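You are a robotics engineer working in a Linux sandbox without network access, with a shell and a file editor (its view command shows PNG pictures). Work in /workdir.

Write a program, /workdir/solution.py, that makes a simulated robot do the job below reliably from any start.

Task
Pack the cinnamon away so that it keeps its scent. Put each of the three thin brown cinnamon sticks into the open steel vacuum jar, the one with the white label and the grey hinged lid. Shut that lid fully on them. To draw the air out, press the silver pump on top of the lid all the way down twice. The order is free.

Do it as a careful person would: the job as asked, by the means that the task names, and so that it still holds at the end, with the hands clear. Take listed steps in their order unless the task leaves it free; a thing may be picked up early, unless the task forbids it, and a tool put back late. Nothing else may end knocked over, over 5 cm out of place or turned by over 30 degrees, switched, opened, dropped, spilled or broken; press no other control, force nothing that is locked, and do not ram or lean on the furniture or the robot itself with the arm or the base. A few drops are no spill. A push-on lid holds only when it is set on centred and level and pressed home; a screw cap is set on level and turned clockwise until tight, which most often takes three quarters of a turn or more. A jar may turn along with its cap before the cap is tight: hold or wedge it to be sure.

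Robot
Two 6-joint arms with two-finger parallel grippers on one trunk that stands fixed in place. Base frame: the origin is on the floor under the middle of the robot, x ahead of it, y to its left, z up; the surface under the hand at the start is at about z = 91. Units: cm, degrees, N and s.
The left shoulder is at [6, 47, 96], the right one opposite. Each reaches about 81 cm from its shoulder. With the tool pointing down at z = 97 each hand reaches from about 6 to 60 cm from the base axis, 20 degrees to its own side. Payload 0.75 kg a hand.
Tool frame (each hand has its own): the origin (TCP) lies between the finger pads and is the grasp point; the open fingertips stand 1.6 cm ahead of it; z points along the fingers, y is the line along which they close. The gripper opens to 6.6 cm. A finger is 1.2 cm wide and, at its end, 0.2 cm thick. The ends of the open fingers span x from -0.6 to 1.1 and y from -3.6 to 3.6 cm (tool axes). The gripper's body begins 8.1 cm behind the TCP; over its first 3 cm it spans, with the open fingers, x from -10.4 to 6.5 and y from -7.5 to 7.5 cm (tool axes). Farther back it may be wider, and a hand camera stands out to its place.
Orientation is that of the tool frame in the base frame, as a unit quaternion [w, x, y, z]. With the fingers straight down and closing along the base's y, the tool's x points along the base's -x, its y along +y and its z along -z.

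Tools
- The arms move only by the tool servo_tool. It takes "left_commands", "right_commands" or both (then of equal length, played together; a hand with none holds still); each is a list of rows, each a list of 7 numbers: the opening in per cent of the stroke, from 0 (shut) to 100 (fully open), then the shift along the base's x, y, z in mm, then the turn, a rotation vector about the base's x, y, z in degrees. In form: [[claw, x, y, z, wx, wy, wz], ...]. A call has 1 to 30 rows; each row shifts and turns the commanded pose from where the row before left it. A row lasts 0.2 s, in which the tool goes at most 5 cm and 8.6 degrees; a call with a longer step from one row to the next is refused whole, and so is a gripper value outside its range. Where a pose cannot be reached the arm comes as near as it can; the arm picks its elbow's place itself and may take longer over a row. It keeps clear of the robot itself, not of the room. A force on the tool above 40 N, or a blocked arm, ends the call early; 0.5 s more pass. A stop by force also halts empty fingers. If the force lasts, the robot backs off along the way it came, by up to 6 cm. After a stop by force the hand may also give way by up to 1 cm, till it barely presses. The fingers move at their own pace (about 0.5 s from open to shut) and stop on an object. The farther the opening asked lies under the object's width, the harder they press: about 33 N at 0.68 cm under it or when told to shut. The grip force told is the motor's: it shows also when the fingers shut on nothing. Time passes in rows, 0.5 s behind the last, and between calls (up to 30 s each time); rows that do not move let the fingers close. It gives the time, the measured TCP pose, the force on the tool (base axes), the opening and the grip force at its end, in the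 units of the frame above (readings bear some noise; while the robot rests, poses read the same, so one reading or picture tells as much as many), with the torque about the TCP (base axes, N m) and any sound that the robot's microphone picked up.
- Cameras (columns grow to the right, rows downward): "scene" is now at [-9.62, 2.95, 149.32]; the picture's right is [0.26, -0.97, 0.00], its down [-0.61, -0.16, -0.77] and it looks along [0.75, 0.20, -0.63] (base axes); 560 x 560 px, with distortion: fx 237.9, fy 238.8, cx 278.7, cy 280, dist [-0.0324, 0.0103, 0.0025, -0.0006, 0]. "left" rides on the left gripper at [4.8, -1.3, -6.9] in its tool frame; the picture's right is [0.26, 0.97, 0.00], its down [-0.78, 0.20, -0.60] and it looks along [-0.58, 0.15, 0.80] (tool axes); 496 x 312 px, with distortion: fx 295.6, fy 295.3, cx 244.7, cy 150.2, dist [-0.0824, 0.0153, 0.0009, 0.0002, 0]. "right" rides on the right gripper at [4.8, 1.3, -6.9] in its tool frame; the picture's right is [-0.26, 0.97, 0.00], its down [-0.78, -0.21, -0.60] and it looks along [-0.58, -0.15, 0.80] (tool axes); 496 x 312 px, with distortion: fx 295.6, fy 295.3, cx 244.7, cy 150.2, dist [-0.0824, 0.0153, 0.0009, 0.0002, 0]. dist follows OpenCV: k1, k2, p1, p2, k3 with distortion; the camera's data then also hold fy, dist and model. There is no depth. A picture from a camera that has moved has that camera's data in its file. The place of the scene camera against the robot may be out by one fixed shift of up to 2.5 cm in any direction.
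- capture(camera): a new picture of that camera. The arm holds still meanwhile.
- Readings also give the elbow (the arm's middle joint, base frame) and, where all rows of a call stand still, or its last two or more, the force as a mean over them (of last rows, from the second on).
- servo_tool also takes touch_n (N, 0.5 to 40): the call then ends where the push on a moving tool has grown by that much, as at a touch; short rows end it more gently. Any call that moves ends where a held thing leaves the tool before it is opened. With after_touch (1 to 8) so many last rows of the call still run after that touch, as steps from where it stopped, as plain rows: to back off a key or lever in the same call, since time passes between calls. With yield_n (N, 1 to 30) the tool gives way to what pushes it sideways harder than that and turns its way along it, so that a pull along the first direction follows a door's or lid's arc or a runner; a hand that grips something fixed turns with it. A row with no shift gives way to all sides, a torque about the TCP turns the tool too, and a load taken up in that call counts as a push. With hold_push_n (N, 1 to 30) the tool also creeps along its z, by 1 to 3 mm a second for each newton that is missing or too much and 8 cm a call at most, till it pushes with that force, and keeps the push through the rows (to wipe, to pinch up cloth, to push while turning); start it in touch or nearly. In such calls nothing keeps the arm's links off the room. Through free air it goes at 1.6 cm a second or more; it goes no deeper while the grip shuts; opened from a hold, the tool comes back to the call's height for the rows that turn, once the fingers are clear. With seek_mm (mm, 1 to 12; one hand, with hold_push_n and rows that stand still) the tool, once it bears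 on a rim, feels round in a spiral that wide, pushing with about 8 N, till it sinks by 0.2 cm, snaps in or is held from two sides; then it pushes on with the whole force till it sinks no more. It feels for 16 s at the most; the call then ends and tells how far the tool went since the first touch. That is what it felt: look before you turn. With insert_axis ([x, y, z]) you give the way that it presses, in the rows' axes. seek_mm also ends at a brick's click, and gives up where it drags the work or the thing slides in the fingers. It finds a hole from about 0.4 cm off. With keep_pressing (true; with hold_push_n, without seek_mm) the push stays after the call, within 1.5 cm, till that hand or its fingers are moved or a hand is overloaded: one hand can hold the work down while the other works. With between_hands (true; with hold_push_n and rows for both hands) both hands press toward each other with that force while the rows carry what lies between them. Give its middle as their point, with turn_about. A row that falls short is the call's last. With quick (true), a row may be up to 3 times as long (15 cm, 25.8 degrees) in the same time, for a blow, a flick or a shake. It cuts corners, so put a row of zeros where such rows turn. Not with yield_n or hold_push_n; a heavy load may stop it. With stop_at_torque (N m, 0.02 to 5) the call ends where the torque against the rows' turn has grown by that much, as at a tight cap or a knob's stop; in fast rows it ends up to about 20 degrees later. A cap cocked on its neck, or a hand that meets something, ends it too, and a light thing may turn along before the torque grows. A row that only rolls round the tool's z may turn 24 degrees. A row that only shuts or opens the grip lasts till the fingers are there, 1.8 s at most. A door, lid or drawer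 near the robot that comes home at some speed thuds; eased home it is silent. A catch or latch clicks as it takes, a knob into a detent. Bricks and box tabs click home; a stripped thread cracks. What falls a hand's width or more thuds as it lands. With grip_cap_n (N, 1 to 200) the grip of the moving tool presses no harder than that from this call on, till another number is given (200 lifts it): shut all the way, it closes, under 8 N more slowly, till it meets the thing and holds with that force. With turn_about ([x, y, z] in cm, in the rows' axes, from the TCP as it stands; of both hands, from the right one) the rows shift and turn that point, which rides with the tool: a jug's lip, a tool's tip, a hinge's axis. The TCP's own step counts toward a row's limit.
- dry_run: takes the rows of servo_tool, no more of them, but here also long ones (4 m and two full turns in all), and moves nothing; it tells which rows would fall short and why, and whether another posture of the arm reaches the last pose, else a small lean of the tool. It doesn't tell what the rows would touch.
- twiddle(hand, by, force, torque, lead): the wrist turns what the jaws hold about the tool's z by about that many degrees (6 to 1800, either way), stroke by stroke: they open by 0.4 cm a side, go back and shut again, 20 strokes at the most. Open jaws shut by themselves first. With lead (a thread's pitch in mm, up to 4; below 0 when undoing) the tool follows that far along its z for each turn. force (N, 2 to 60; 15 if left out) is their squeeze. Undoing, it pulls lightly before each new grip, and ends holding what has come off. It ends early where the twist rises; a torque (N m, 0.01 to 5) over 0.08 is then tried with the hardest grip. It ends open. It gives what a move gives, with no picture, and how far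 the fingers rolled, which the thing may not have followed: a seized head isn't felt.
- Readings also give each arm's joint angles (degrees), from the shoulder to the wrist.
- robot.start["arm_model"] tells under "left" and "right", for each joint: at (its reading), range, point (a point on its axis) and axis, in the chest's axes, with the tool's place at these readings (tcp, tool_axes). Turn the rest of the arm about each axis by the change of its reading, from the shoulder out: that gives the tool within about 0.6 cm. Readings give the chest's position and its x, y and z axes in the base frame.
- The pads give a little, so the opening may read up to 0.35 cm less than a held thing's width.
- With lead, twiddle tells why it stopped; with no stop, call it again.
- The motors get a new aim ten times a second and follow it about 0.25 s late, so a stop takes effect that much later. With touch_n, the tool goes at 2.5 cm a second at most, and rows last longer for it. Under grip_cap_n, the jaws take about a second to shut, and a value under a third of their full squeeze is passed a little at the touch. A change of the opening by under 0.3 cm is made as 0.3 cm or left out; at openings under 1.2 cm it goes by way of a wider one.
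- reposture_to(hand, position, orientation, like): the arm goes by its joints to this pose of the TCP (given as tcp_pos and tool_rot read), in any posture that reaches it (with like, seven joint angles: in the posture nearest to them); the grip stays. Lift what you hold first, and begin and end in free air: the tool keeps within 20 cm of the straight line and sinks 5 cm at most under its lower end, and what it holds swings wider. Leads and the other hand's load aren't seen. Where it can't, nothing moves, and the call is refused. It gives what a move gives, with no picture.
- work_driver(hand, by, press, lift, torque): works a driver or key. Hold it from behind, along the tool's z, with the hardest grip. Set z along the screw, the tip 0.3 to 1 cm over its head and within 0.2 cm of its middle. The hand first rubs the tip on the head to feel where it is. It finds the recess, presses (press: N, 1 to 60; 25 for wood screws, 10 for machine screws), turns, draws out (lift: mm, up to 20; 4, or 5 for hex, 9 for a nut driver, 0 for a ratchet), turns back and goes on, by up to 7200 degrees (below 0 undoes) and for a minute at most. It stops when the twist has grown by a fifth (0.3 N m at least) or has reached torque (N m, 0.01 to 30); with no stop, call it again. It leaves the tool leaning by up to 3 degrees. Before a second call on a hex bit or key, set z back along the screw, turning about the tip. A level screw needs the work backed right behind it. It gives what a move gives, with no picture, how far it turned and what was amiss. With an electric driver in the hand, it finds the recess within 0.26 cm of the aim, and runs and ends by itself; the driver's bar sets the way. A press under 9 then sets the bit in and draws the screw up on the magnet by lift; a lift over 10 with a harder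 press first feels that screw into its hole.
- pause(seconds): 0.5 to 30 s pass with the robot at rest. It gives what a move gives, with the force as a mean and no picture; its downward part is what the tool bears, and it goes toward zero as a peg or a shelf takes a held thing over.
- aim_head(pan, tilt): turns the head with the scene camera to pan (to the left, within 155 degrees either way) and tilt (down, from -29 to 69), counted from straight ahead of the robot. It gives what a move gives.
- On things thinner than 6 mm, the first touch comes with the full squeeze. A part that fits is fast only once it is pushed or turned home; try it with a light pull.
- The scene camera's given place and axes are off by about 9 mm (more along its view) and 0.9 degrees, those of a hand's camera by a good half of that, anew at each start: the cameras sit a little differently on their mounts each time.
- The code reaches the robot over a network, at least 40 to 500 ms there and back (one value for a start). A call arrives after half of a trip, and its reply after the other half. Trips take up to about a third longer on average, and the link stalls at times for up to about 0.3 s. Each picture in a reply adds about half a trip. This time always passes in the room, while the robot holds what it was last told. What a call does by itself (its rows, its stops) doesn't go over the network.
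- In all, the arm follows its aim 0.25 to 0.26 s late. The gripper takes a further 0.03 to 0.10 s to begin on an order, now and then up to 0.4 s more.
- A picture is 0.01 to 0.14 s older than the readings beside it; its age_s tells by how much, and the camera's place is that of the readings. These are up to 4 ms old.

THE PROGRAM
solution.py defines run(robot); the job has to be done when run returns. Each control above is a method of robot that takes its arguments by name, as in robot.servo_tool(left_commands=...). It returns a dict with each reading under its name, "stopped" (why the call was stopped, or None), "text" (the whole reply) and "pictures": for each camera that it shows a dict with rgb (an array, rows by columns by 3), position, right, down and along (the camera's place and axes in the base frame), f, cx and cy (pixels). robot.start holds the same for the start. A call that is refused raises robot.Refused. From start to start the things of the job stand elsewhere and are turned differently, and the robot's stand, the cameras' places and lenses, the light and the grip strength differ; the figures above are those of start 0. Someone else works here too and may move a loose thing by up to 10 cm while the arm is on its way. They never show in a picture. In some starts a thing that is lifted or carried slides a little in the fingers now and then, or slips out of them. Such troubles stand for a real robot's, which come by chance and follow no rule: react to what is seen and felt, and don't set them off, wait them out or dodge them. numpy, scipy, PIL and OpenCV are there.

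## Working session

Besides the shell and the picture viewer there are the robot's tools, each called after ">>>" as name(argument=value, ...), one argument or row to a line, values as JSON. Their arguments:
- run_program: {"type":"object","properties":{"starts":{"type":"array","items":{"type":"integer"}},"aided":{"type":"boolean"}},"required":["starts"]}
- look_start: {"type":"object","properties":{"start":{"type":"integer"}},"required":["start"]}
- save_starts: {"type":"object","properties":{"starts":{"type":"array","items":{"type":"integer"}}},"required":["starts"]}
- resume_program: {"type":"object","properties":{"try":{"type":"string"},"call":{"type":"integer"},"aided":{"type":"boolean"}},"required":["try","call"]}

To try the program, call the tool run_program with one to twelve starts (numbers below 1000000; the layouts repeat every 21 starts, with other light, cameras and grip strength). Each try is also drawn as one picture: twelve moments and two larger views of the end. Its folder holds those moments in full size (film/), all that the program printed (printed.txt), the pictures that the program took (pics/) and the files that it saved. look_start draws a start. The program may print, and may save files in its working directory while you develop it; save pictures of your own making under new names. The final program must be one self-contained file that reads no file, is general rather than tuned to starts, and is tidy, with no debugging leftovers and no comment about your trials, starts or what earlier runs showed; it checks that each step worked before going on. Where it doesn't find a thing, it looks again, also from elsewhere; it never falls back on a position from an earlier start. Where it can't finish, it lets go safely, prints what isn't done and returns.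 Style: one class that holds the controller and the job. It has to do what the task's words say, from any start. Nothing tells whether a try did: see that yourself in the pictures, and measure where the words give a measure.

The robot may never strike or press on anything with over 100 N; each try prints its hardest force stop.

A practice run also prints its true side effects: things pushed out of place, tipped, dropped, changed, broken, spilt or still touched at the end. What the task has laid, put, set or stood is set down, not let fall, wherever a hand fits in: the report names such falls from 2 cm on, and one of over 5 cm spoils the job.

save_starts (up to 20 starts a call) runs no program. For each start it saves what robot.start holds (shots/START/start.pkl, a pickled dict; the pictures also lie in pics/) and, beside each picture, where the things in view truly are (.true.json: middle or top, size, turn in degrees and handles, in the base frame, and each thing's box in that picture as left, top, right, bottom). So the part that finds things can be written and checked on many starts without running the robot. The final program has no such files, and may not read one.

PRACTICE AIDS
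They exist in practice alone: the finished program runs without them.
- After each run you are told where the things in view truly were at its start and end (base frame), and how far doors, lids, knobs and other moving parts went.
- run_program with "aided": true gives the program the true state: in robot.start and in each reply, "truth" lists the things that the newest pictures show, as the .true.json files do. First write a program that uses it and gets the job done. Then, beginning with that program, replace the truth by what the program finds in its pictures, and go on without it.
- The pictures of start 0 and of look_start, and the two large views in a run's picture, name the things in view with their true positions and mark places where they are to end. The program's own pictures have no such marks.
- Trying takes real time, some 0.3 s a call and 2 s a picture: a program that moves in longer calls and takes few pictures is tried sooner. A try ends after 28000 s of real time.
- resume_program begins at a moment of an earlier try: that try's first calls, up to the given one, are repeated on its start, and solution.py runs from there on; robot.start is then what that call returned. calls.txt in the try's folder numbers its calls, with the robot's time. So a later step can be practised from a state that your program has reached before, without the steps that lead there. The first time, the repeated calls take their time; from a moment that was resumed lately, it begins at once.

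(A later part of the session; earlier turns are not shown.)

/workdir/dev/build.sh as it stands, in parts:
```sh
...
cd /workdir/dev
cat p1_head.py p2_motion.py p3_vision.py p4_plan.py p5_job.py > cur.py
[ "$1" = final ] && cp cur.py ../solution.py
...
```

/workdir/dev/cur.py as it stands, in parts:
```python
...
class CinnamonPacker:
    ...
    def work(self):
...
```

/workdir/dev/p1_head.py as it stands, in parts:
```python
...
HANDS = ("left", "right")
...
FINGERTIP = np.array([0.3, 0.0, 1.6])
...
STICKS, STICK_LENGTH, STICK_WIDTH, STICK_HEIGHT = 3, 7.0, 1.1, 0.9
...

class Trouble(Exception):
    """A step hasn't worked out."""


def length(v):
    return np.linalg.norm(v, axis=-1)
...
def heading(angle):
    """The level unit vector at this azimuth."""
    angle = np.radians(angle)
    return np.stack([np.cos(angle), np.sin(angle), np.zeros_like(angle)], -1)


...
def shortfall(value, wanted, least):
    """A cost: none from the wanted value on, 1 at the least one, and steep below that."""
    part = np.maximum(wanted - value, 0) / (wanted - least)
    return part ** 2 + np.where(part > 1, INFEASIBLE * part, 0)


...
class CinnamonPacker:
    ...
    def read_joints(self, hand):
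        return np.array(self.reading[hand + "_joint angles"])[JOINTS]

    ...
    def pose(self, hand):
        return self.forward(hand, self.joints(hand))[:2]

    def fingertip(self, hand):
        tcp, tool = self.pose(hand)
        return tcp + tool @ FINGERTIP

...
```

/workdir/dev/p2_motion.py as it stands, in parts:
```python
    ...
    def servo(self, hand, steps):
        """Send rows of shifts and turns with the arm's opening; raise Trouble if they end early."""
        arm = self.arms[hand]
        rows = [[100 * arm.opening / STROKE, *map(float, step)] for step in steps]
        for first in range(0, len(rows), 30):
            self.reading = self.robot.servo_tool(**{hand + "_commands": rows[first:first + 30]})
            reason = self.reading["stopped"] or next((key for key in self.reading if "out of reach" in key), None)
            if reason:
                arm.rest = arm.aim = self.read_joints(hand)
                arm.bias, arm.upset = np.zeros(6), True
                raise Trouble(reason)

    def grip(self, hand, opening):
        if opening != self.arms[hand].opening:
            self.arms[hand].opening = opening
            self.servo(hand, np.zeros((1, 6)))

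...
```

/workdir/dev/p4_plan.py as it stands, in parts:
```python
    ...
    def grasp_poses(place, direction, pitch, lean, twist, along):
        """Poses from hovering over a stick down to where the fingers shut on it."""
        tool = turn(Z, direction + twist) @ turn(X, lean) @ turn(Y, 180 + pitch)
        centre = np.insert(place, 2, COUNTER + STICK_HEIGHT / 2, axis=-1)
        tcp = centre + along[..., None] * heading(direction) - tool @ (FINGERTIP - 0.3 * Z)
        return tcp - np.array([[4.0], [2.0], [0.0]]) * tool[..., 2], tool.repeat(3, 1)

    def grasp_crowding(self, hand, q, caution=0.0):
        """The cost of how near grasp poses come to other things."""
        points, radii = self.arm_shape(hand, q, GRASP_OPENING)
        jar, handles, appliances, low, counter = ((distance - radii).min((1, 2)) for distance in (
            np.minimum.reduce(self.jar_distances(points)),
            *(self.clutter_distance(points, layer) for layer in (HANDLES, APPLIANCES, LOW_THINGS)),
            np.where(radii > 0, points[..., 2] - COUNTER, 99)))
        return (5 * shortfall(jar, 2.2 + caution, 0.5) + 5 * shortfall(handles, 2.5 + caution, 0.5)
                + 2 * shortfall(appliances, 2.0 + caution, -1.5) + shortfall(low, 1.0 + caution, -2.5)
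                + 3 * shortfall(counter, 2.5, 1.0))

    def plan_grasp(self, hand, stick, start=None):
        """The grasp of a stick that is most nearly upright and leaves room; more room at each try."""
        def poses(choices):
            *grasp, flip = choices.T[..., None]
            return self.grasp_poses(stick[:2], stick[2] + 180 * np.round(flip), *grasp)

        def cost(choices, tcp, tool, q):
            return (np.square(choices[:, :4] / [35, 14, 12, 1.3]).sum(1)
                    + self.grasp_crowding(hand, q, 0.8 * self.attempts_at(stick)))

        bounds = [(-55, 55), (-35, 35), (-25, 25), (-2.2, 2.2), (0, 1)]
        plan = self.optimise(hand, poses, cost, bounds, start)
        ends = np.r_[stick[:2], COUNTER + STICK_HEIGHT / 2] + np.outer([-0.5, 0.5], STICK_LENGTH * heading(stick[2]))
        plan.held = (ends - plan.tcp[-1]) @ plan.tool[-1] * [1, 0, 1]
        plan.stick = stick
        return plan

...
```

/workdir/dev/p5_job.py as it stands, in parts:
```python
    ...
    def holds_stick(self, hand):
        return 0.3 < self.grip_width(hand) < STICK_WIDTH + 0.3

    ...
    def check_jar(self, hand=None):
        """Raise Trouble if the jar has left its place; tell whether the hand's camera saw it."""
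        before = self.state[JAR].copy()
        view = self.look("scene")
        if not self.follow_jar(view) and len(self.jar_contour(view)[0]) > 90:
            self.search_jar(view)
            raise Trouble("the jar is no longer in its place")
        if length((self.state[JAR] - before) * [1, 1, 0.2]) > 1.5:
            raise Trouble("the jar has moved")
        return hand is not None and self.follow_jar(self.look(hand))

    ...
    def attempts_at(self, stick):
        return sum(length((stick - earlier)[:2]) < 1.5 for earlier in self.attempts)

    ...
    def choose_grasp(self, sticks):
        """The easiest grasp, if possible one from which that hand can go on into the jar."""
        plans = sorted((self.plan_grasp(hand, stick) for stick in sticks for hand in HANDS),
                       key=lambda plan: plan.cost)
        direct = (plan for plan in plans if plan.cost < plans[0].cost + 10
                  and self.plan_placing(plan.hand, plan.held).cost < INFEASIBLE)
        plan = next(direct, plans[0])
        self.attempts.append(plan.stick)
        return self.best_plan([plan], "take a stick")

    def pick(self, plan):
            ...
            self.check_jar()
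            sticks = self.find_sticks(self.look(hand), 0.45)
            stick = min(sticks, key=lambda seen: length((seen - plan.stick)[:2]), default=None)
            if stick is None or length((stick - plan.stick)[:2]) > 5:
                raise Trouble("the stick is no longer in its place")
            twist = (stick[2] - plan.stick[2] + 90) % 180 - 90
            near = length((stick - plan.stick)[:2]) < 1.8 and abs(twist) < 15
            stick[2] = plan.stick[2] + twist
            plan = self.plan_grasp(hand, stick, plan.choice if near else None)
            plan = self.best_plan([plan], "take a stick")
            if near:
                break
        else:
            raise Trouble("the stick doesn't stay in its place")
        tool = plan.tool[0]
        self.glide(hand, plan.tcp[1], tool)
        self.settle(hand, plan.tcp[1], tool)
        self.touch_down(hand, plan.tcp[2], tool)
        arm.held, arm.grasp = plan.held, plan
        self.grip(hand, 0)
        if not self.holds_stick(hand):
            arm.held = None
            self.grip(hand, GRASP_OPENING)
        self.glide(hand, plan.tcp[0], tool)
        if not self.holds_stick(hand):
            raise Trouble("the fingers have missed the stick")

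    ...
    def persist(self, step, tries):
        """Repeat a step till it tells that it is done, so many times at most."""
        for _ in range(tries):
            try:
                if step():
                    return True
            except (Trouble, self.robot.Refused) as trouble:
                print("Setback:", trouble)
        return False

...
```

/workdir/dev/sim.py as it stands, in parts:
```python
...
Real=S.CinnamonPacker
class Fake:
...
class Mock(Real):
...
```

```bash
cd /workdir/dev; cat p3_vision.py
```

```text
    # ------------------------------------------------------------------ cameras

    def look(self, camera):
        return self.make_view(camera, self.robot.capture(camera=camera)["pictures"][camera])

    def make_view(self, camera, picture):
        """A picture with its calibrated camera and a mask of the pixels that the robot leaves free."""
        view = SimpleNamespace(
            camera=camera, rgb=picture["rgb"], dist=picture["dist"], edges={},
            focal=np.array([picture["f"], picture["fy"]]),
            middle=np.array([picture["cx"], picture["cy"]]),
            told_place=np.array(picture["position"]),
            told_axes=turn(turn_vector([picture["right"], picture["down"], picture["along"]])),
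            joints=self.read_joints(camera) if camera in HANDS else None)
        view.place, view.axes = self.camera_pose(view, self.state)
        robot = np.zeros(view.rgb.shape[:2], np.uint8)
        for hand in HANDS:
            tcp, tool, elbow = self.forward(hand, self.joints(hand))
            if camera in (hand, "scene"):
                fingers = self.finger_points(self.grip_width(hand)).reshape(-1, 2, 6, 3)
                for finger in np.moveaxis(fingers[:7 if camera == hand else None], 1, 0):
                    outline = self.project(view, tcp + finger.reshape(-1, 3) @ tool.T)
                    cv2.fillConvexPoly(robot, cv2.convexHull(outline.round().astype(np.int32)), 1)
            if camera != hand:
                for centre, radius in zip(*self.arm_spheres(hand, tcp, tool, elbow)):
                    depth = (centre - view.place) @ view.axes[2]
                    if depth > 8:
                        pixel = self.project(view, centre).round().astype(int).tolist()
                        cv2.circle(robot, pixel, int(view.focal[0] * radius / depth), 1, -1)
        view.free = 1 - cv2.dilate(robot, np.ones((7, 7), np.uint8)).astype(np.float32)
        return view

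    def camera_pose(self, view, state):
        """The camera's place and, as rows, its axes under the given calibration."""
        if view.camera == "scene":
            shift, rotation = np.split(state[SCENE], 2)
            return view.told_place + shift, view.told_axes @ turn(rotation).T
        hand = view.camera
        tcp, tool, _ = self.forward(hand, np.array([view.joints, view.joints + state[OFFSETS[hand]]]))
        change = tool[1] @ tool[0].T
        place = tcp[1] + change @ (view.told_place - tcp[0]) + tool[1] @ self.arms[hand].mount
        return place, view.told_axes @ change.T

    @staticmethod
    def project(view, points):
        local = (points - view.place) @ view.axes.T
        xy = local[..., :2] / np.maximum(local[..., 2:], 0.3)
        k1, k2, p1, p2, _ = view.dist
        r2 = np.minimum(xy[..., :1] ** 2 + xy[..., 1:] ** 2, 2.5)
        skew = np.array([p2, p1])
        stretch = 1 + r2 * (k1 + r2 * k2) + 2 * np.clip(xy @ skew, -0.01, 0.01)[..., None]
        return (xy * stretch + r2 * skew) * view.focal + view.middle

    def edge_match(self, view, blur, points, tangents):
        """How well each contour point lies on an edge of its own direction, from -1 to 1."""
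        if not view.edges:
            image = cv2.GaussianBlur(np.log(view.rgb.astype(np.float32) + 20), (0, 0), 0.8)
            gx, gy = cv2.Sobel(image, -1, 1, 0) / 8, cv2.Sobel(image, -1, 0, 1) / 8
            energy = (gx * gx + gy * gy).sum(2)
            view.edges[0] = (np.dstack([(gx * gx - gy * gy).sum(2), 2 * (gx * gy).sum(2)])
                             / (energy + 0.0027 + 2 * np.median(energy))[..., None])
        if blur not in view.edges:
            view.edges[blur] = cv2.GaussianBlur(view.edges[0].astype(np.float32), (0, 0), blur)
        pixels = self.project(view, points)
        tx, ty = np.moveaxis(unit(self.project(view, points + 0.05 * tangents) - pixels), -1, 0)
        edge = sample(view.edges[blur], pixels)
        return edge[..., 0] * (ty * ty - tx * tx) - edge[..., 1] * 2 * tx * ty

    def calibrate_mount(self, view):
        """Find from the fingers' outlines how the hand's camera sits; tell whether that worked."""
        hand = view.camera
        tcp, tool = self.pose(hand)
        corners = np.array([(1.35, 1.11, -0.76), (0.8, 0.25, 1.57), (0.8, 0, 1.57),
                            (-0.12, 0, 1.57), (-1.47, 0.35, -2.32)]) + Y * self.grip_width(hand) / 2
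        fingers = [tcp + corners * [1, sign, 1] @ tool.T for sign in (-1, 1)]
        points, tangents = joined(segment(finger[i], finger[i + 1], count) for finger in fingers
                                  for i, count in ((0, 10), (2, 5), (3, 12)))
        shift = np.zeros(3)
        for blur, step, count in ((4, 0.18, 10), (3, 0.1, 2), (1.5, 0.05, 2), (0.7, 0.025, 2)):
            steps = np.arange(-count, count + 1) * step
            shifts = shift + grid(steps, steps, 1.3 * steps[::2] if count > 2 else 2 * steps) @ view.axes
            match = self.edge_match(view, blur, points - shifts[:, None], tangents).mean(1)
            shift = shifts[match.argmax()]
        if match.max() < 0.65:
            return False
        self.arms[hand].mount += shift @ tool
        return True

    # ------------------------------------------------------------------ seeing the jar

    def body_contour(self, view):
        """The rim, the foot and the two sides of the jar."""
        toward = (view.place - self.jar_foot)[:2]
        azimuth = np.degrees(np.arctan2(toward[1], toward[0]))
        half = np.degrees(np.arccos(min(1.0, JAR_RADIUS / length(toward))))
        sides = JAR_RADIUS * heading([azimuth - half, azimuth + half])
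        return joined([circle(self.jar_mouth, X, Y, JAR_RADIUS, 36),
                       circle(self.jar_mouth, X, Y, JAR_INSIDE, 36),
                       circle(self.jar_foot, X, Y, JAR_RADIUS, 30)]
                      + [segment(self.jar_foot + side, self.jar_mouth + side, 14) for side in sides])

    @staticmethod
    def lid_contour(lid):
        """Both edges of the lid and of the pump's cap."""
        hinge, (across, side, up) = lid
        return joined(circle(hinge + HINGE_OUT * across + height * up, across, side, radius, count)
                      for height, radius, count in ((0, LID_RADIUS, 40), (LID_TOP, LID_RADIUS, 40),
                                                    (PUMP_UNDERSIDE, PUMP_RADIUS, 20),
                                                    (PUMP_TOP, PUMP_RADIUS, 20)))

    def visible(self, view, contour, lid=None):
        """The part of a contour that neither the jar nor the robot hides."""
        points, tangents = contour
        sight = points[:, None] + unit(view.place - points)[:, None] * np.arange(0.4, 17, 0.35)[:, None]
        seen = np.minimum.reduce(self.jar_distances(sight, lid)).min(1) > -0.08
        seen &= sample(view.free, self.project(view, points)[None])[0] > 0.5
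        return points[seen], tangents[seen]

    def jar_mask(self, view):
        """The pixels that the jar and its lid cover."""
        mask = np.zeros(view.free.shape, np.uint8)
        lid = self.lid_contour(self.lid_frame())[0]
        for points in (self.body_contour(view)[0], lid[:80], lid[80:]):
            if ((points - view.place) @ view.axes[2]).max() > 1:
                outline = self.project(view, points).round().astype(np.int32)
                cv2.fillConvexPoly(mask, cv2.convexHull(outline), 1)
        return cv2.dilate(mask, np.ones((3, 3), np.uint8)).astype(np.float32)

    def jar_contour(self, view, with_lid=True):
        """The contour of the jar that should show in a picture."""
        if with_lid:
            return self.visible(view, joined([self.body_contour(view), self.lid_contour(self.lid_frame())]))
        return self.visible(view, self.body_contour(view), (np.zeros(3), np.eye(3)))

    def lid_match(self, view, yaw, angle):
        """How well a picture suits this direction of the hinge and this opening of the lid."""
        lid = self.lid_frame(angle, yaw)
        points, tangents = self.visible(view, self.lid_contour(lid), lid)
        if len(points) == 0:
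            return 0.0
        return self.edge_match(view, 0.7, points[None], tangents).sum() / (len(points) + 25)

    def best_yaw(self, view):
        """The direction of the hinge that suits a picture best, and how well."""
        return max(((yaw, self.lid_match(view, yaw, self.lid_angle)) for yaw in np.arange(0, 360, 4.0)),
                   key=lambda pair: pair[1])

    def measure_lid(self, view):
        """Take the lid's opening from a picture where that clearly speaks for another one."""
        yaw = self.state[JAR][2]
        match, angle = max((self.lid_match(view, yaw, angle), angle) for angle in np.arange(0, LID_OPEN + 1, 2))
        if match > max(self.lid_match(view, yaw, self.lid_angle) + 0.08, 0.3):
            self.lid_angle = angle

    def search_jar(self, view):
        """Look for the jar all over the counter in a scene picture; tell whether it is there."""
        before = self.state.copy(), self.covariance.copy(), self.lid_angle
        shut = self.lid_angle < 10
        whole = SimpleNamespace(**{**vars(view), "free": np.ones_like(view.free)})
        points, tangents = self.jar_contour(whole, shut)
        points = points - self.jar_foot
        feet = grid(np.arange(24, 62, 0.5), np.arange(-40, 40, 0.5), [COUNTER])
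        bearing = ((view.place - feet) @ [1, 1j, 0]) / ((view.place - self.jar_foot) @ [1, 1j, 0])
        facing = transposed(turn(Z, np.angle(bearing, deg=True)))
        match = np.concatenate([
            self.edge_match(view, 1.0, feet[part, None] + points @ facing[part], tangents @ facing[part]).mean(1)
            for part in np.array_split(np.arange(len(feet)), 8)])
        for _ in range(3):
            foot = feet[match.argmax()]
            match[length(feet - foot) < 4] = -1
            self.state[JAR][:2] = foot[:2]
            self.loosen_jar(3.0, 30.0)
            if self.track_jar(view, shut, 0.2) and not shut:
                self.state[JAR][2] = self.best_yaw(view)[0]
                self.measure_lid(view)
            if self.track_jar(view):
                return True
            self.state, self.covariance, self.lid_angle = before[0].copy(), before[1].copy(), before[2]
        return False

    def follow_jar(self, view):
        """Update the estimate from a picture, allowing for a nudged jar; tell whether it fits."""
        state, covariance, fits = self.state, self.covariance, []
        for distance, angle, handicap in ((0.03, 0.1, 0.0), (1.5, 6.0, 0.05)):
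            self.state, self.covariance = state.copy(), covariance.copy()
            self.loosen_jar(distance, angle)
            match = self.track_jar(view)
            if match:
                fits.append((match - handicap, self.state, self.covariance))
        _, self.state, self.covariance = max(fits, key=lambda fit: fit[0], default=(0, state, covariance))
        view.place, view.axes = self.camera_pose(view, self.state)
        if fits and view.camera == "scene":
            return self.best_yaw(view)[1] < self.lid_match(view, self.state[JAR][2], self.lid_angle) + 0.15
        return bool(fits)

    def loosen_jar(self, distance, angle):
        """Allow for the jar having moved by about this much."""
        self.covariance[JAR, JAR] += np.diag(np.square([distance, distance, angle]))

    def apparent_motion(self, view, state):
        """The shift and turn of the jar that would change the picture as this state does."""
        place, axes = self.camera_pose(view, state)
        back = view.axes.T @ axes
        mouth = view.place + back @ (np.r_[state[JAR][:2], COUNTER + JAR_HEIGHT] - place)
        return np.r_[mouth - self.jar_mouth, turn_vector(back @ turn(Z, (state - self.state)[JAR][2]))]

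    def moved_contour(self, points, tangents, motions):
        rotation = transposed(turn(motions[:, 3:]))
        mouth = self.jar_mouth
        return mouth + motions[:, None, :3] + (points - mouth) @ rotation, tangents @ rotation

    def fit_motion(self, view, points, tangents, spread):
        """The motion of the jar, of about this covariance, that lays its contour on the edges."""
        precision = np.linalg.inv(spread)
        pixel = length(self.jar_mouth - view.place) / view.focal[0]
        blurs = (1.5, 1.0, 0.7) if view.camera == "scene" else (3.5, 1.8, 0.8)

        def score(motions, blur):
            match = self.edge_match(view, blur, *self.moved_contour(points, tangents, motions))
            return match.mean(1) - 0.003 * ((motions @ precision) * motions).sum(1)

        shift = np.c_[view.axes, np.zeros((3, 3))]
        sigma = np.sqrt(np.diag(shift @ spread @ shift.T))
        steps = 1.2 * blurs[0] * pixel * np.array([1, 1, 5])
        counts = np.minimum(np.ceil(3 * sigma / steps), [20, 20, 2])
        shifts = grid(*[np.arange(-n, n + 1) for n in counts]) * steps
        motions = shifts @ np.linalg.solve(shift @ spread @ shift.T, shift @ spread)
        scores = np.concatenate([score(part, blurs[0])
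                                 for part in np.array_split(motions, len(motions) // 1500 + 1)])
        information = self.contour_information(view, points, tangents, np.zeros(6)) / len(points)
        for blur in blurs:
            for scale in (1.0, 0.7, 0.5, 0.35):
                best = motions[np.argsort(-scores)[:12]]
                scatter = np.linalg.inv(information / (scale * blur) ** 2 + precision / scale ** 2)
                noise = self.random.normal(size=(14, len(best), 6)) @ np.linalg.cholesky(scatter).T
                motions = np.vstack([best, best.mean(0), (best + 0.7 * noise).reshape(-1, 6)])
                scores = score(motions, blur)
        return motions[np.argsort(-scores)[:6]].mean(0)

    def contour_information(self, view, points, tangents, motion):
        """The information on the jar's motion in contour points that are each good to a pixel."""
        motions = motion + np.vstack([np.zeros(6), 0.01 * np.eye(6)])
        points, tangents = self.moved_contour(points, tangents, motions)
        pixels = self.project(view, points)
        along = unit(self.project(view, points[0] + 0.05 * tangents[0]) - pixels[0])
        slopes = ((pixels[1:] - pixels[0]) * along[:, ::-1] * [1, -1]).sum(-1) / 0.01
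        return slopes @ slopes.T

    def track_jar(self, view, with_lid=True, least=0.36):
        """Fit the jar near where it is expected and update the estimate; give the match, or 0."""
        view.place, view.axes = self.camera_pose(view, self.state)
        points, tangents = self.jar_contour(view, with_lid)
        if len(points) < 40:
            return 0.0
        slopes = np.array([self.apparent_motion(view, self.state + 0.01 * step)
                           for step in np.eye(len(self.state))]).T / 0.01
        play = [0.08] * 3 + [0.2] * 3 if view.camera == "scene" else [0.25] * 3 + [0.5] * 3
        spread = slopes @ self.covariance @ slopes.T + np.diag(np.square(play))
        motion = self.fit_motion(view, points, tangents, spread)
        moved = self.moved_contour(points, tangents, motion[None])
        match = self.edge_match(view, 0.7, *moved)[0]
        seen = sample(view.free, self.project(view, moved[0]))[0] > 0.5
        quality = match[seen].sum() / (seen.sum() + 15)
        if quality < least:
            return 0.0
        good = seen & (match > 0.3)
        information = self.contour_information(view, points[good], tangents[good], motion) / 3.0 ** 2
        gain = self.covariance @ slopes.T @ np.linalg.inv(
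            spread + np.linalg.inv(information + 1e-4 * np.eye(6)))
        self.state += gain @ motion
        self.covariance -= gain @ slopes @ self.covariance
        self.covariance = (self.covariance + self.covariance.T) / 2
        view.place, view.axes = self.camera_pose(view, self.state)
        return quality

    # ------------------------------------------------------------------ seeing the counter

    def counter_colours(self, view):
        """Pictures of the redness against the wood, of what looks like wood, of what isn't hidden."""
        image = np.log(cv2.GaussianBlur(view.rgb.astype(np.float32), (0, 0), 0.7) + 6)
        shown = view.free * (1 - self.jar_mask(view))
        pixels = self.project(view, grid(np.arange(32, 52, 0.5), np.arange(-45, 45, 0.5), [COUNTER]))
        colours = sample(image * shown[..., None], pixels[None])[0]
        colours = colours[colours[:, 0] - colours[:, 1] > 0.28]
        image -= np.median(colours, 0) if len(colours) else (4.8, 4.3, 3.7)
        red, green, blue = np.moveaxis(image, -1, 0)
        wooden = (red - green > -0.2) & (green > -0.85)
        return red - 1.3 * green + 0.3 * blue, wooden.astype(np.float32), shown

    def stick_match(self, view, colours, poses):
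        """How much each of these poses (x, y, direction) looks like a stick, up to 1."""
        lengthwise = np.linspace(-0.47, 0.47, 14) * STICK_LENGTH
        pattern = np.vstack([grid([-0.35, 0, 0.35, -1.4, 1.4], lengthwise),
                             grid([-0.2, 0.2], np.array([-0.7, -0.59, 0.59, 0.7]) * STICK_LENGTH)])
        body, flanks, ends = slice(0, 42), slice(42, 70), slice(70, None)
        points = (np.c_[poses[:, :2], np.full(len(poses), COUNTER + STICK_HEIGHT / 2)][:, None]
                  + pattern[:, :1] * heading(poses[:, 2:] + 90) + pattern[:, 1:] * heading(poses[:, 2:]))
        pixels = self.project(view, points)
        redness, wooden, shown = (sample(image, pixels) for image in colours)
        wood = (shown * wooden)[:, flanks].reshape(-1, 2, 14)
        ground = ((redness[:, flanks].reshape(-1, 2, 14) * wood).sum(2) / (wood.sum(2) + 1)).max(1)
        brown = shown * np.clip((redness - np.maximum(ground, 0)[:, None]) / 0.06 - 1, -1, 1)
        return (brown[:, body].mean(1) - 0.4 * np.maximum(brown[:, ends], 0).mean(1)
                - 0.8 * (shown * (1 - wooden))[:, flanks].mean(1))

    def find_sticks(self, view, least=0.6):
        """The poses of the sticks that a picture shows on the counter, each with its match."""
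        colours = self.counter_colours(view)
        cells = grid(np.arange(24, 62, 0.35), np.arange(-55, 55, 0.35), [COUNTER + STICK_HEIGHT / 2])
        pixels = self.project(view, cells).reshape(-1, 1, 2)
        amid_wood = cv2.GaussianBlur(colours[1], (0, 0), 5) > 0.4
        redness = sample(colours[0] * colours[2] * amid_wood, pixels)[:, 0]
        redness *= length(cells - view.place) < (120 if view.camera == "scene" else 50)
        poses = grid(np.argsort(-redness)[:1200], np.arange(0, 180, 10))
        poses = np.c_[cells[poses[:, 0].astype(int), :2], poses[:, 1]]
        match = self.stick_match(view, colours, poses)
        sticks = []
        for _ in range(STICKS + 2):
            pose = poses[match.argmax()]
            for step in (0.2, 0.07):
                steps = np.arange(-4, 5) * step
                trials = pose + grid(steps, steps, 12 * steps)
                scores = self.stick_match(view, colours, trials)
                pose = trials[scores > scores.max() - 0.02].mean(0)
            offset = np.c_[poses[:, :2] - pose[:2], np.zeros(len(poses))] @ turn(Z, pose[2])
            match[(np.abs(offset[:, 0]) < 5.0) & (np.abs(offset[:, 1]) < 1.4)] = -9
            if scores.max() > least:
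                sticks.append(np.r_[pose, scores.max()])
        return sticks

    def map_clutter(self, view):
        """Find the counter's front edge and map what else stands on it."""
        _, wooden, shown = self.counter_colours(view)
        pixels = self.project(view, grid(MAP_X, MAP_Y, [COUNTER]).reshape(len(MAP_X), -1, 3))
        hidden = sample(cv2.erode(shown, np.ones((7, 7), np.uint8)), pixels) < 0.5
        nearest = ndimage.distance_transform_edt(hidden, return_distances=False, return_indices=True)
        wood = (sample(wooden, pixels) > 0.5)[tuple(nearest)]
        self.counter_edge = MAP_X[np.argmax(wood.mean(1) > 0.6)]
        depth = MAP_X[:, None] - self.counter_edge
        things = ndimage.binary_opening(~wood & (depth > 3), np.ones((5, 5)))
        appliances = things & (depth > WORKING_DEPTH)
        handles = (appliances & (depth < WORKING_DEPTH + 14)).any(0) & (depth > WORKING_DEPTH)
        for layer, taken in ((LOW_THINGS, things), (APPLIANCES, appliances), (HANDLES, handles)):
            taken[-1] = True
            self.clutter[layer] = MAP_STEP * (ndimage.distance_transform_edt(~taken)
                                              - ndimage.distance_transform_edt(taken))
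```

```bash
cd /workdir/dev; cat sim.py; cat devlog.py; cat lg.sh; cat t_grasp.py
```

```text
"""Offline kinematic stand-in: deadband joints, true offsets, mocked vision. Tests logic and termination."""
import sys,os,time,signal; sys.path.insert(0,'/workdir/dev')
from data import *
from types import SimpleNamespace as NS
import types
S=types.ModuleType('S'); exec(open('/workdir/dev/cur.py').read(),S.__dict__)
import copy
Real=S.CinnamonPacker
class Fake:
    Refused=KeyError
    def __init__(s,n,move=0):
        s.start=pickle.load(open(f'/workdir/shots/{n%21}/start.pkl','rb')); s.rng=np.random.default_rng(n); tr=truth(n)
        s.w=Real(s); v=s.w.make_view('scene',s.start['pictures']['scene']); s.w.search_jar(v); s.w.map_clutter(v)
        s.w.state[:]=0; s.w.state[18:]=tr['jar'][:3]; s.sticks=[x.copy() for x in tr['sticks']]
        if move:
            for _ in range(200):
                j=tr['jar'][:3]+np.r_[s.rng.uniform(-7,7,2),s.rng.uniform(-180,180)]
                if s.w.counter_edge+6.5<j[0]<s.w.counter_edge+13.5 and s.w.clutter_distance(np.r_[j[:2],91.],S.LOW_THINGS)>-1e9 and abs(j[1])<14: s.w.state[18:]=j; break
            for i in range(3):
                for _ in range(500):
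                    x=tr['sticks'][i]+np.r_[s.rng.uniform(-7,7,2),s.rng.uniform(0,180)]; P=np.r_[x[:2],91.4]+np.linspace(-3.5,3.5,7)[:,None]*S.heading(x[2])
                    if P[:,0].min()>s.w.counter_edge+1.5 and np.linalg.norm(P[:,:2]-s.w.state[18:20],axis=1).min()>7.2 and s.w.clutter_distance(P,S.LOW_THINGS).min()>1.5 and x[0]<s.w.counter_edge+19.5: s.sticks[i]=x; break
        s.q={h:s.w.read_joints(h) for h in S.HANDS}; s.cmd={h:list(s.w.forward(h,s.q[h])[:2]) for h in S.HANDS}
        s.r={k:v for k,v in s.start.items() if k!='pictures'}; s.held=None; s.inside=0; s.minc=9; s.k=s.rng.uniform(.8,1.2,6); s.calls=0; s.low=0
    def capture(s,camera): return s.start
    def aim_head(s,**k): return dict(s.r)
    def pause(s,**k): return dict(s.r)
    def servo_tool(s,**k):
        w=s.w; s.calls+=1; s.r['stopped']=None
        for h in S.HANDS:
            rows=k.get(h+'_commands',[]); assert len(rows)<=30
            for row in rows:
                assert np.linalg.norm(row[1:4])<=50 and np.linalg.norm(row[4:])<=8.6 and 0<=row[0]<=100,row
                s.cmd[h]=[s.cmd[h][0]+np.array(row[1:4])/10,S.turn(np.array(row[4:]))@s.cmd[h][1]]
                qc=w.inverse(h,*s.cmd[h])[0]; a=w.joint_lead(h,qc,np.ones(6)); b=w.joint_lead(h,qc,-np.ones(6))
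                mid=-(a+b)/2; f=(a-b)/1.6*s.k; q=np.clip(s.q[h],qc+mid-f,qc+mid+f)
                tcp,tool,_=w.forward(h,q); tip=tcp+tool@S.FINGERTIP; rad=np.linalg.norm(tip[:2]-w.state[18:20]); op=row[0]*.066
                floor=91.1
                if op==0 and s.held is None:
                    rel=tip-w.lid_frame()[0]; e=S.heading(w.state[20]); ang=np.degrees(np.arctan2(rel[2],-rel@e))-9.7
                    if np.linalg.norm(rel)<12 and abs(ang-w.lid_angle)<12: w.lid_angle=max(0,min(w.lid_angle,ang))
                    if w.lid_angle<3 and rad<5.7: floor=107.2 if rad<2 else 105.9
                if tip[2]<floor and tip[2]>floor-6: q=w.inverse(h,tcp+(floor-tip[2])*S.Z,tool)[0]
                s.q[h]=q; s.r['t']+=.2
                if op==0 and s.held is None and s.r[h+'_grip_width']>0 and tip[2]<91.6:
                    for i,x in enumerate(s.sticks):
                        if np.linalg.norm(x[:2]-tip[:2])<2.6: s.held=h; s.sticks.pop(i); break
                if op>1 and s.held==h:
                    s.held=None
                    if rad<4 : s.inside+=1
                    else: s.sticks.append(np.r_[tip[:2],np.degrees(np.arctan2(tool[1,1],tool[0,1]))+90])
                s.r[h+'_grip_width']=max(op,.67 if s.held==h else 0)
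                if op>0 or s.held: s.minc=min(s.minc,float(np.min(np.minimum.reduce(w.jar_distances(w.arm_shape(h,q,op)[0]))-w.arm_shape(h,q,op)[1])))
            s.r[h+'_joint angles']=np.insert(s.q[h],2,0).round(1)
        s.r['t']+=.7; return dict(s.r)
class Mock(Real):
    def look(c,cam): return NS(camera=cam)
    def make_view(c,cam,p): return NS(camera=cam)
    def calibrate_mount(c,v): return True
    def follow_jar(c,v): c.state[18:]=c.robot.w.state[18:]; return True
    search_jar=follow_jar
    def measure_lid(c,v): c.lid_angle=round(c.robot.w.lid_angle)
    def measure_held(c,*a): pass
    def map_clutter(c,v): c.clutter=c.robot.w.clutter; c.counter_edge=c.robot.w.counter_edge
    def find_sticks(c,v,least=0): return [np.r_[x,1.] for x in c.robot.sticks]
S.CinnamonPacker=Mock
if __name__=='__main__':
    if len(sys.argv)>4:
        os.makedirs('/tmp/sim',exist_ok=True); os.chdir('/tmp/sim'); open('log.txt','w')
        src=open('/workdir/dev/devlog.py').read().replace('CinnamonPacker.look = _look',''); exec(src,S.__dict__)
    for n in range(int(sys.argv[1]),int(sys.argv[2])):
        signal.alarm(200); t=time.time(); f=Fake(n,int(sys.argv[3])); c=Mock(f); c.work()
        print(n,'inside',f.inside,'lid %.1f'%f.w.lid_angle,'strokes',c.strokes,'minc %.2f'%f.minc,'t %.0f'%f.r['t'],'calls',f.calls,'cpu %.0f'%(time.time()-t),*([] if f.inside==3 and c.strokes==2 else [f.w.state[18:].round(1),np.round(f.sticks,1).tolist()]),flush=True)


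# ===== dev only =====
import threading as _th, os as _os, time as _tm, traceback as _tb, pickle as _pk
np.set_printoptions(suppress=True, precision=2, linewidth=220)
WATCH_S = 2400
_LOG = []
_DEPTH = [0]
_VIEWS = []
_SEEN = set()
def _log(*a):
    with open('log.txt', 'a') as f: f.write('  ' * _DEPTH[0] + ' '.join(str(x) for x in a) + '\n')
def _fmt(x):
    if isinstance(x, SimpleNamespace):
        if hasattr(x, 'cost'): return f'<{x.hand} cost {x.cost:.1f} {x.choice.round(1)}>'
        return f'<{x.camera}#{getattr(x, "n", "")}>'
    if isinstance(x, np.ndarray): return str(x.round(2)) if x.size <= 6 else f'arr{x.shape}'
    if isinstance(x, (list, tuple)): return '[' + ' '.join(_fmt(y) for y in x) + ']'
    if isinstance(x, (float, np.floating)): return f'{x:.2f}'
    return str(x)
def _wrap(name, enter=False, extra=None):
    f = getattr(CinnamonPacker, name)
    def g(self, *a, **k):
        if enter: _log(f'> {name}', *map(_fmt, a), 't=%.0f' % self.reading['t'])
        _DEPTH[0] += enter
        try: r = f(self, *a, **k)
        except Trouble as e:
            _DEPTH[0] -= enter; _log(f'! {name}: {e}'); raise
        _DEPTH[0] -= enter
        if not enter or r is not None or extra: _log('<' * enter + name, *([] if enter else map(_fmt, a[:2])), '->', _fmt(r), extra(self, r, *a) if extra else '')
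        return r
    setattr(CinnamonPacker, name, g)
def _st(self, r, hand, wp, *a):
    tcp, tool, _ = self.forward(hand, np.atleast_2d(wp)[-1]); tip = self.fingertip(hand)
    return f"tip {tip} err {tip - tcp - tool @ FINGERTIP} F {self.reading[hand + '_wrist_force']} w {self.grip_width(hand)} t {self.reading['t']}"
for _n in ('calibrate', 'pack_stick', 'pick', 'place', 'shut_lid', 'work_pump', 'search_sticks', 'lay_down', 'survey', 'check_jar', 'press', 'travel'): _wrap(_n, True)
for _n in ('find_sticks', 'plan_grasp', 'plan_placing', 'plan_laying', 'plan_shutting', 'plan_pumping', 'plan_look', 'track_jar', 'calibrate_mount'): _wrap(_n)
_wrap('follow', False, _st)
_wrap('grip', False, lambda s, r, h, o: s.grip_width(h))
_wrap('measure_lid', False, lambda s, r, v: s.lid_angle)
for _n in ('follow_jar', 'search_jar'): _wrap(_n, False, lambda s, r, v: f'jar {s.state[JAR]} cam {s.state[:6]} L {s.state[6:12]} R {s.state[12:18]}')
_look0 = CinnamonPacker.look
def _look(self, camera):
    reply = self.robot.capture(camera=camera)
    v = self.make_view(camera, reply['pictures'][camera]); v.n = len(_VIEWS)
    _VIEWS.append(dict(cam=camera, pic={k: x for k, x in reply['pictures'][camera].items() if k != 'rgb'}, truth=reply.get('truth'),
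                       reading={k: x for k, x in self.reading.items() if k not in ('pictures', 'truth', 'text', 'arm_model')},
                       state=self.state.copy(), cov=self.covariance.copy(), lid=self.lid_angle,
                       mount={h: self.arms[h].mount.copy() for h in HANDS}, held={h: self.arms[h].held for h in HANDS}))
    for t in reply.get('truth') or []:
        key = (t['name'], *np.round(t.get('centre', t.get('top', [0, 0, 0])), 0).tolist(), round(t.get('yaw', 0) / 4))
        if camera == 'scene' and key not in _SEEN and ('jar' in t['name'] or 'cinnamon' in t['name']):
            _SEEN.add(key); _log('TRUE', t['name'], t.get('centre', t.get('top')), round((t.get('yaw', 0) + 90) % 360, 1))
    return v
CinnamonPacker.look = _look
_servo0 = CinnamonPacker.servo
def _servo(self, hand, steps):
    try: _servo0(self, hand, steps)
    finally:
        for l in self.reading.get('text', '').split('\n'):
            if ('heard' in l or 'stop' in l.lower()) and 'so far' not in l: _log('TEXT', l[:300])
CinnamonPacker.servo = _servo
def run(robot):
    def dog():
        t0 = _tm.time()
        while _tm.time() - t0 < WATCH_S: _tm.sleep(5)
        print('WATCHDOG', flush=True); _os._exit(3)
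    _th.Thread(target=dog, daemon=True).start()
    c = CinnamonPacker(robot)
    try: c.work()
    finally:
        _pk.dump(_VIEWS, open('views.pkl', 'wb')); print('end: packed', c.packed, 'strokes', c.strokes, 't', c.reading['t'], 'pics', len(_VIEWS))
#!/bin/bash
grep -v -e track_jar -e "grip .* 6.60" -e "check_jar" -e "survey" -e measure_lid -e "^ \[" "$1" | sed -e 's/ cam \[.*//' -e 's/ -> None//' | cut -c1-${2:-180}
import sys; A=sys.argv; sys.argv=['x']; exec(open('/workdir/dev/sim.py').read().split("if __name__")[0])
np.set_printoptions(suppress=True, precision=0, linewidth=200)
for n in range(int(A[1]),int(A[2])):
    f=Fake(n,0); c=f.w; out=[]
    for x in f.sticks:
        ps=[c.plan_grasp(h,np.r_[x,1]) for h in S.HANDS]; p=min(ps,key=lambda p:p.cost)
        P,r=c.arm_shape(p.hand,p.q,3.0); hd=(c.clutter_distance(P,S.HANDLES)-r).min(); jd=(np.minimum.reduce(c.jar_distances(P))-r).min()
        pc=c.plan_placing(p.hand,p.held).cost
        if p.cost>1.5 or pc>5: out.append(f'{x[:2]} {p.hand[0]} {p.cost:.1f} {p.choice[:4]} h{hd:.1f} j{jd:.1f} place {pc:.1f}')
    print(n,' | '.join(out),flush=True)
```

```bash
cd /workdir/dev; cp -r /workdir/dev /workdir/dev_bak_0845 2>/dev/null; python3 - <<'E'
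import re
def sub(f,a,b,n=1):
    s=open(f).read(); assert s.count(a)>=1,(f,a); s=s.replace(a,b); open(f,'w').write(s)
sub('p1_head.py','''class Trouble(Exception):
    """A step hasn't worked out."""


''','')
for f in ('p1_head.py','p2_motion.py','p3_vision.py','p4_plan.py','p5_job.py','devlog.py'):
    s=open(f).read()
    s=s.replace('raise Trouble(','raise RuntimeError(').replace('except (Trouble,','except (RuntimeError,').replace('except Trouble','except RuntimeError')
    s=s.replace('raise Trouble if','raise an error if').replace('Raise Trouble if','Raise an error if')
    open(f,'w').write(s)
sub('p4_plan.py','5 * shortfall(handles, 2.5 + caution, 0.5)','5 * shortfall(handles, 2.0 + caution, 0.0)')
sub('p4_plan.py','''    def plan_grasp(self, hand, stick, start=None):
        """The grasp of a stick that is most nearly upright and leaves room; more room at each try."""''','''    def plan_grasp(self, hand, stick, caution, start=None):
        """The grasp of a stick that is most nearly upright and leaves room; with caution, more room."""''')
sub('p4_plan.py','''            return (np.square(choices[:, :4] / [35, 14, 12, 1.3]).sum(1)
                    + self.grasp_crowding(hand, q, 0.8 * self.attempts_at(stick)))''','''            return np.square(choices[:, :4] / [35, 12, 12, 1.3]).sum(1) + self.grasp_crowding(hand, q, caution)''')
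sub('p4_plan.py','plan.stick = stick\n','plan.stick, plan.caution = stick, caution\n')
sub('p4_plan.py','''        tcp = centre + along[..., None] * heading(direction) - tool @ (FINGERTIP - 0.3 * Z)
''','''        across = heading(direction + 90)
        aside = 0.8 * (tool[..., 2] * across).sum(-1, keepdims=True) * across
        tcp = centre + along[..., None] * heading(direction) + aside - tool @ (FINGERTIP - 0.3 * Z)
''')
sub('p5_job.py','''        plans = sorted((self.plan_grasp(hand, stick) for stick in sticks for hand in HANDS),
                       key=lambda plan: plan.cost)''','''        plans = [self.plan_grasp(hand, stick, 0.8 * self.attempts_at(stick)) for stick in sticks for hand in HANDS]
        plans.sort(key=lambda plan: plan.cost)''')
sub('p5_job.py','self.plan_grasp(hand, stick, plan.choice if near else None)','self.plan_grasp(hand, stick, plan.caution, plan.choice if near else None)')
sub('p5_job.py','''        self.grip(hand, 0)
        if not self.holds_stick(hand):
            arm.held = None''','''        self.grip(hand, STICK_WIDTH + 0.4)
        self.grip(hand, 0)
        if not self.holds_stick(hand):
            arm.held = None''')
sub('t_grasp.py','c.plan_grasp(h,np.r_[x,1])','c.plan_grasp(h,np.r_[x,1],0)')
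E
grep -n Trouble p*.py devlog.py; ./build.sh; export OMP_NUM_THREADS=1; (timeout 500 python3 t_grasp.py 0 11 > /tmp/g1.txt 2>&1 &  timeout 500 python3 t_grasp.py 11 21 > /tmp/g2.txt 2>&1; wait); cat /tmp/g1.txt /tmp/g2.txt
```

```text
1263 cur.py
0 [46. 19.] l 2.4 [-40.   4.   4.  -1.] h1.5 j8.7 place 2.2
1 [45. 15.] l 2.1 [-41.  -7.  -7.  -0.] h3.5 j2.0 place 2.7
2 
3 
4 [45. 13.] l 6.7 [-17. -26. -12.  -0.] h1.5 j1.7 place 3.2
5 [ 43. -10.] r 2.4 [35. -7.  4.  0.] h10.1 j1.8 place 3.8
6 
7 
8 [46.  4.] l 6.1 [-44. -12. -18.  -0.] h2.8 j1.4 place 4.3
9 
10 [ 47. -12.] r 1.5 [35.  1.  3.  0.] h2.9 j1.9 place 3.1
11 
12 [ 47. -15.] r 4.0 [-38.  16.  -3.  -1.] h2.1 j1.7 place 2.3
13 
14 [ 42. -17.] r 2.1 [36.  2. -6.  0.] h2.0 j2.0 place 2.8
15 
16 
17 [ 46. -16.] r 4.1 [-29. -14.  -6.  -1.] h1.0 j6.5 place 2.6
18 
19 [50. 19.] l 5.1 [ 8. 22.  7.  0.] h1.0 j2.4 place 3.3
20 [31. -8.] l 2.5 [36. -9.  9.  1.] h8.1 j1.9 place 3.8
```

```bash
cd /workdir/dev; export OMP_NUM_THREADS=1; (timeout 560 python3 sim.py 0 21 0 > /tmp/s1.txt 2>&1 &  timeout 560 python3 sim.py 0 21 1 > /tmp/s2.txt 2>&1; wait); cut -c1-200 /tmp/s1.txt; echo; cut -c1-200 /tmp/s2.txt
```

```text
0 inside 3 lid 0.0 strokes 2 minc 1.39 t 174 calls 77 cpu 15
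1 inside 3 lid 0.0 strokes 2 minc 1.36 t 171 calls 81 cpu 14
2 inside 3 lid 0.0 strokes 2 minc 1.30 t 175 calls 78 cpu 13
3 inside 3 lid 0.0 strokes 2 minc 1.23 t 170 calls 75 cpu 13
4 inside 3 lid 0.0 strokes 2 minc 1.31 t 166 calls 79 cpu 14
5 inside 3 lid 0.0 strokes 2 minc 1.23 t 182 calls 82 cpu 15
6 inside 3 lid 0.0 strokes 2 minc 1.39 t 182 calls 77 cpu 16
7 inside 3 lid 0.0 strokes 2 minc 1.38 t 195 calls 85 cpu 19
Setback: the arm was held up
8 inside 3 lid 0.0 strokes 2 minc 1.16 t 183 calls 83 cpu 19
9 inside 3 lid 0.0 strokes 2 minc 0.62 t 184 calls 77 cpu 17
10 inside 3 lid 0.0 strokes 2 minc 1.28 t 177 calls 77 cpu 17
11 inside 3 lid 0.0 strokes 2 minc 1.16 t 163 calls 75 cpu 14
12 inside 3 lid 0.0 strokes 2 minc 1.12 t 180 calls 82 cpu 17
13 inside 3 lid 0.0 strokes 2 minc 1.02 t 171 calls 81 cpu 15
14 inside 3 lid 0.0 strokes 2 minc 0.71 t 173 calls 78 cpu 18
15 inside 3 lid 0.0 strokes 2 minc 1.28 t 177 calls 81 cpu 14
16 inside 3 lid 0.0 strokes 2 minc 1.30 t 171 calls 79 cpu 12
17 inside 3 lid 0.0 strokes 2 minc 1.27 t 171 calls 76 cpu 12
18 inside 3 lid 0.0 strokes 2 minc 1.40 t 179 calls 81 cpu 13
19 inside 3 lid 0.0 strokes 2 minc 1.27 t 184 calls 84 cpu 13
20 inside 3 lid 0.0 strokes 2 minc 1.32 t 185 calls 79 cpu 14

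0 inside 3 lid 0.0 strokes 2 minc 1.32 t 166 calls 77 cpu 14
1 inside 3 lid 0.0 strokes 2 minc 0.59 t 187 calls 82 cpu 15
2 inside 3 lid 0.0 strokes 2 minc 0.51 t 173 calls 77 cpu 14
3 inside 3 lid 0.0 strokes 2 minc 0.99 t 181 calls 78 cpu 17
4 inside 3 lid 0.0 strokes 2 minc 1.14 t 166 calls 76 cpu 14
5 inside 3 lid 0.0 strokes 2 minc 1.39 t 178 calls 77 cpu 15
6 inside 3 lid 0.0 strokes 2 minc 1.28 t 169 calls 76 cpu 14
7 inside 3 lid 0.0 strokes 2 minc 1.29 t 165 calls 77 cpu 12
8 inside 3 lid 0.0 strokes 2 minc 0.53 t 172 calls 77 cpu 17
9 inside 3 lid 0.0 strokes 2 minc 1.17 t 181 calls 83 cpu 19
10 inside 3 lid 0.0 strokes 2 minc 1.39 t 172 calls 77 cpu 16
11 inside 3 lid 0.0 strokes 2 minc 1.28 t 171 calls 76 cpu 15
Setback: there is no free way for the arm
Setback: there is no free way for the arm
12 inside 3 lid 0.0 strokes 2 minc 1.14 t 259 calls 118 cpu 61
Setback: the arm was held up
Setback: the arm was held up
13 inside 3 lid 0.0 strokes 2 minc 0.88 t 215 calls 103 cpu 16
14 inside 3 lid 0.0 strokes 2 minc 1.00 t 216 calls 96 cpu 28
15 inside 3 lid 0.0 strokes 2 minc 1.24 t 169 calls 76 cpu 12
16 inside 3 lid 0.0 strokes 2 minc 1.34 t 167 calls 76 cpu 17
Setback: the arm was held up
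Setback: the arm was held up
17 inside 3 lid 0.0 strokes 2 minc 1.12 t 211 calls 95 cpu 16
18 inside 3 lid 0.0 strokes 2 minc 1.33 t 173 calls 76 cpu 15
19 inside 3 lid 0.0 strokes 2 minc 0.72 t 191 calls 81 cpu 14
20 inside 3 lid 0.0 strokes 2 minc 0.91 t 183 calls 82 cpu 15
```

```bash
cd /workdir/dev; export OMP_NUM_THREADS=1; timeout 200 python3 sim.py 8 9 0 log; grep -n -B8 -A3 "held up" /tmp/sim/log.txt | cut -c1-200 | head -30;  timeout 200 python3 sim.py 13 14 1 log; grep -n -B6 -A1 "held up" /tmp/sim/log.txt | cut -c1-200 | head -40
```

```text
Setback: the arm was held up
8 inside 3 lid 0.0 strokes 2 minc 1.16 t 183 calls 83 cpu 15
206-    plan_placing left [[ 2.72 -0.   -0.76]
207- [-2.42  0.    3.45]] -> <left cost 4.3 [ -39.6   59.1 -175.     1.     1.5   -1.     0.3]> 
208-    follow left arr(2, 6) -> None tip [ 39.46  -8.31 108.99] err [-0.03 -0.07  0.04] F [-0.1, -0.1, -0.7] w 0.67 t 119.80000000000086
209-    follow left arr(5, 6) -> None tip [ 40.46  -9.05 105.01] err [-0.01  0.01  0.05] F [-0.1, -0.1, -0.7] w 0.67 t 121.70000000000088
210-    > check_jar t=122
211-      follow_jar <scene#> -> True jar [ 39.3  -10.4   53.03] cam [0. 0. 0. 0. 0. 0.] L [0. 0. 0. 0. 0. 0.] R [0. 0. 0. 0. 0. 0.]
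212-    <check_jar -> False 
213-    grip left 1.90 -> None 1.9000000000000001
214:    ! follow: the arm was held up
215:  ! place: the arm was held up
216:! pack_stick: the arm was held up
217-> pack_stick t=125
218-  > survey t=125
219-    > travel left [  0.  -19.2  90.7   0.1 108.9   0. ] t=125
Setback: the arm was held up
Setback: the arm was held up
13 inside 3 lid 0.0 strokes 2 minc 0.88 t 215 calls 103 cpu 16
245-    grip left 0 -> None 0.67
246-    follow left arr(5, 6) -> None tip [32.73  8.12 94.19] err [ 0.02  0.04 -0.96] F [-0.8, 1.0, -0.1] w 0.67 t 140.70000000000047
247-  plan_placing left [[ 3.78 -0.    1.28]
248- [-3.22  0.    1.32]] -> <left cost 6.7 [ -98.1   70.  -175.     0.5    2.    -1.5    0.2]> 
249-  > place <left cost 6.7 [ -98.1   70.  -175.     0.5    2.    -1.5    0.2]> t=141
250-    > travel left [44.92 29.97 63.29 67.63 54.41 95.73] t=141
251:      ! follow: the arm was held up
252:    ! travel: the arm was held up
253:  ! place: the arm was held up
254:! pack_stick: the arm was held up
255-> pack_stick t=145
--
277-    follow left arr(2, 6) -> None tip [ 38.14  -8.85 109.21] err [ 0.04 -0.01  0.24] F [-0.8, 1.0, -0.1] w 0.67 t 157.39999999999966
278-    follow left arr(4, 6) -> None tip [ 37.94  -9.81 105.42] err [ 0.02 -0.    0.01] F [-0.8, 1.0, -0.1] w 0.67 t 159.0999999999996
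279-    > check_jar t=159
280-      follow_jar <scene#> -> True jar [ 37.96 -11.52 145.2 ] cam [0. 0. 0. 0. 0. 0.] L [0. 0. 0. 0. 0. 0.] R [0. 0. 0. 0. 0. 0.]
281-    <check_jar -> False 
282-    grip left 1.90 -> None 1.9000000000000001
283:    ! follow: the arm was held up
284:  ! place: the arm was held up
285:! pack_stick: the arm was held up
286-> pack_stick t=162
```

```bash
cd /workdir/dev; export OMP_NUM_THREADS=1; cat > /tmp/t1.py <<'E'
import sys; A=sys.argv; sys.argv=['x']; exec(open('/workdir/dev/sim.py').read().split("if __name__")[0])
np.set_printoptions(suppress=True, precision=1, linewidth=200)
f0=Real.follow
def fol(self,hand,wp,*a,**k):
    arm=self.arms[hand]; b=arm.bias.copy(); r0=arm.rest.copy()
    try: f0(self,hand,wp,*a,**k)
    except RuntimeError as e:
        print(e,'\nrest0',r0,'\ngoal',np.atleast_2d(wp)[-1],'\nreached',self.read_joints(hand),'\naim',arm.aim,'bias',b,'\ntip',self.fingertip(hand), 'reach',np.linalg.norm(self.pose(hand)[0]-19.97*self.pose(hand)[1][:,2]-arm.shoulder)); raise
Real.follow=fol
for n,m in ((8,0),(13,1),(17,1)):
    f=Fake(n,m); c=Mock(f); c.work()
E
timeout 300 python3 /tmp/t1.py
```

```text
the arm was held up 
rest0 [  65.5   26.7   71.7  -43.4   33.  -132.6] 
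goal [  66.4   22.4   68.3  -37.5   39.4 -139.8] 
reached [  66.3   23.5   68.5  -37.7   39.2 -139.7] 
aim [  66.5   20.5   67.5  -37.3   39.6 -140. ] bias [-0.   0.5  0.1 -0.  -0.1  0. ] 
tip [ 39.4  -8.2 109. ] reach 53.20379103395513
Setback: the arm was held up
the arm was held up 
rest0 [55.3 24.7 74.9 -0.4 81.4 87.4] 
goal [44.9 30.  63.3 67.6 54.4 95.7] 
reached [44.8 28.9 63.1 67.7 54.7 95.7] 
aim [45.  29.3 63.2 68.  54.3 95.5] bias [-0.  -0.5 -0.1  0.1  0.2  0. ] 
tip [ 38.4  -8.3 111.5] reach 54.510730852695715
Setback: the arm was held up
the arm was held up 
rest0 [46.  33.9 64.9 70.  53.9 89.6] 
goal [44.8 31.1 60.6 65.7 57.8 97.1] 
reached [44.9 32.2 60.9 65.8 57.5 97.1] 
aim [44.7 29.2 59.9 65.5 57.9 97.4] bias [ 0.   0.6  0.2  0.1 -0.1  0. ] 
tip [ 38.3  -8.8 108.8] reach 55.008650359907705
Setback: the arm was held up
the arm was held up 
rest0 [49.3 23.1 79.  -4.4 65.5 72.1] 
goal [  62.8   17.8   70.9  -22.6   45.8 -144.8] 
reached [  62.8   16.7   70.5  -22.6   45.9 -144.8] 
aim [  62.9   17.2   70.6  -22.8   45.6 -144.5] bias [-0.  -0.5 -0.2  0.   0.   0. ] 
tip [ 38.9  -3.8 111.1] reach 52.68960409225026
Setback: the arm was held up
the arm was held up 
rest0 [ 45.9  17.8  67.6  31.7  41.9 106.1] 
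goal [ 52.5  19.   68.   20.8  42.9 117.3] 
reached [ 52.5  18.   67.6  20.8  42.9 117.3] 
aim [ 52.6  18.5  67.8  20.5  43.2 117.6] bias [-0.  -0.4 -0.2  0.   0.   0. ] 
tip [ 39.3  -5.3 112.7] reach 53.429897870305254
Setback: the arm was held up
```

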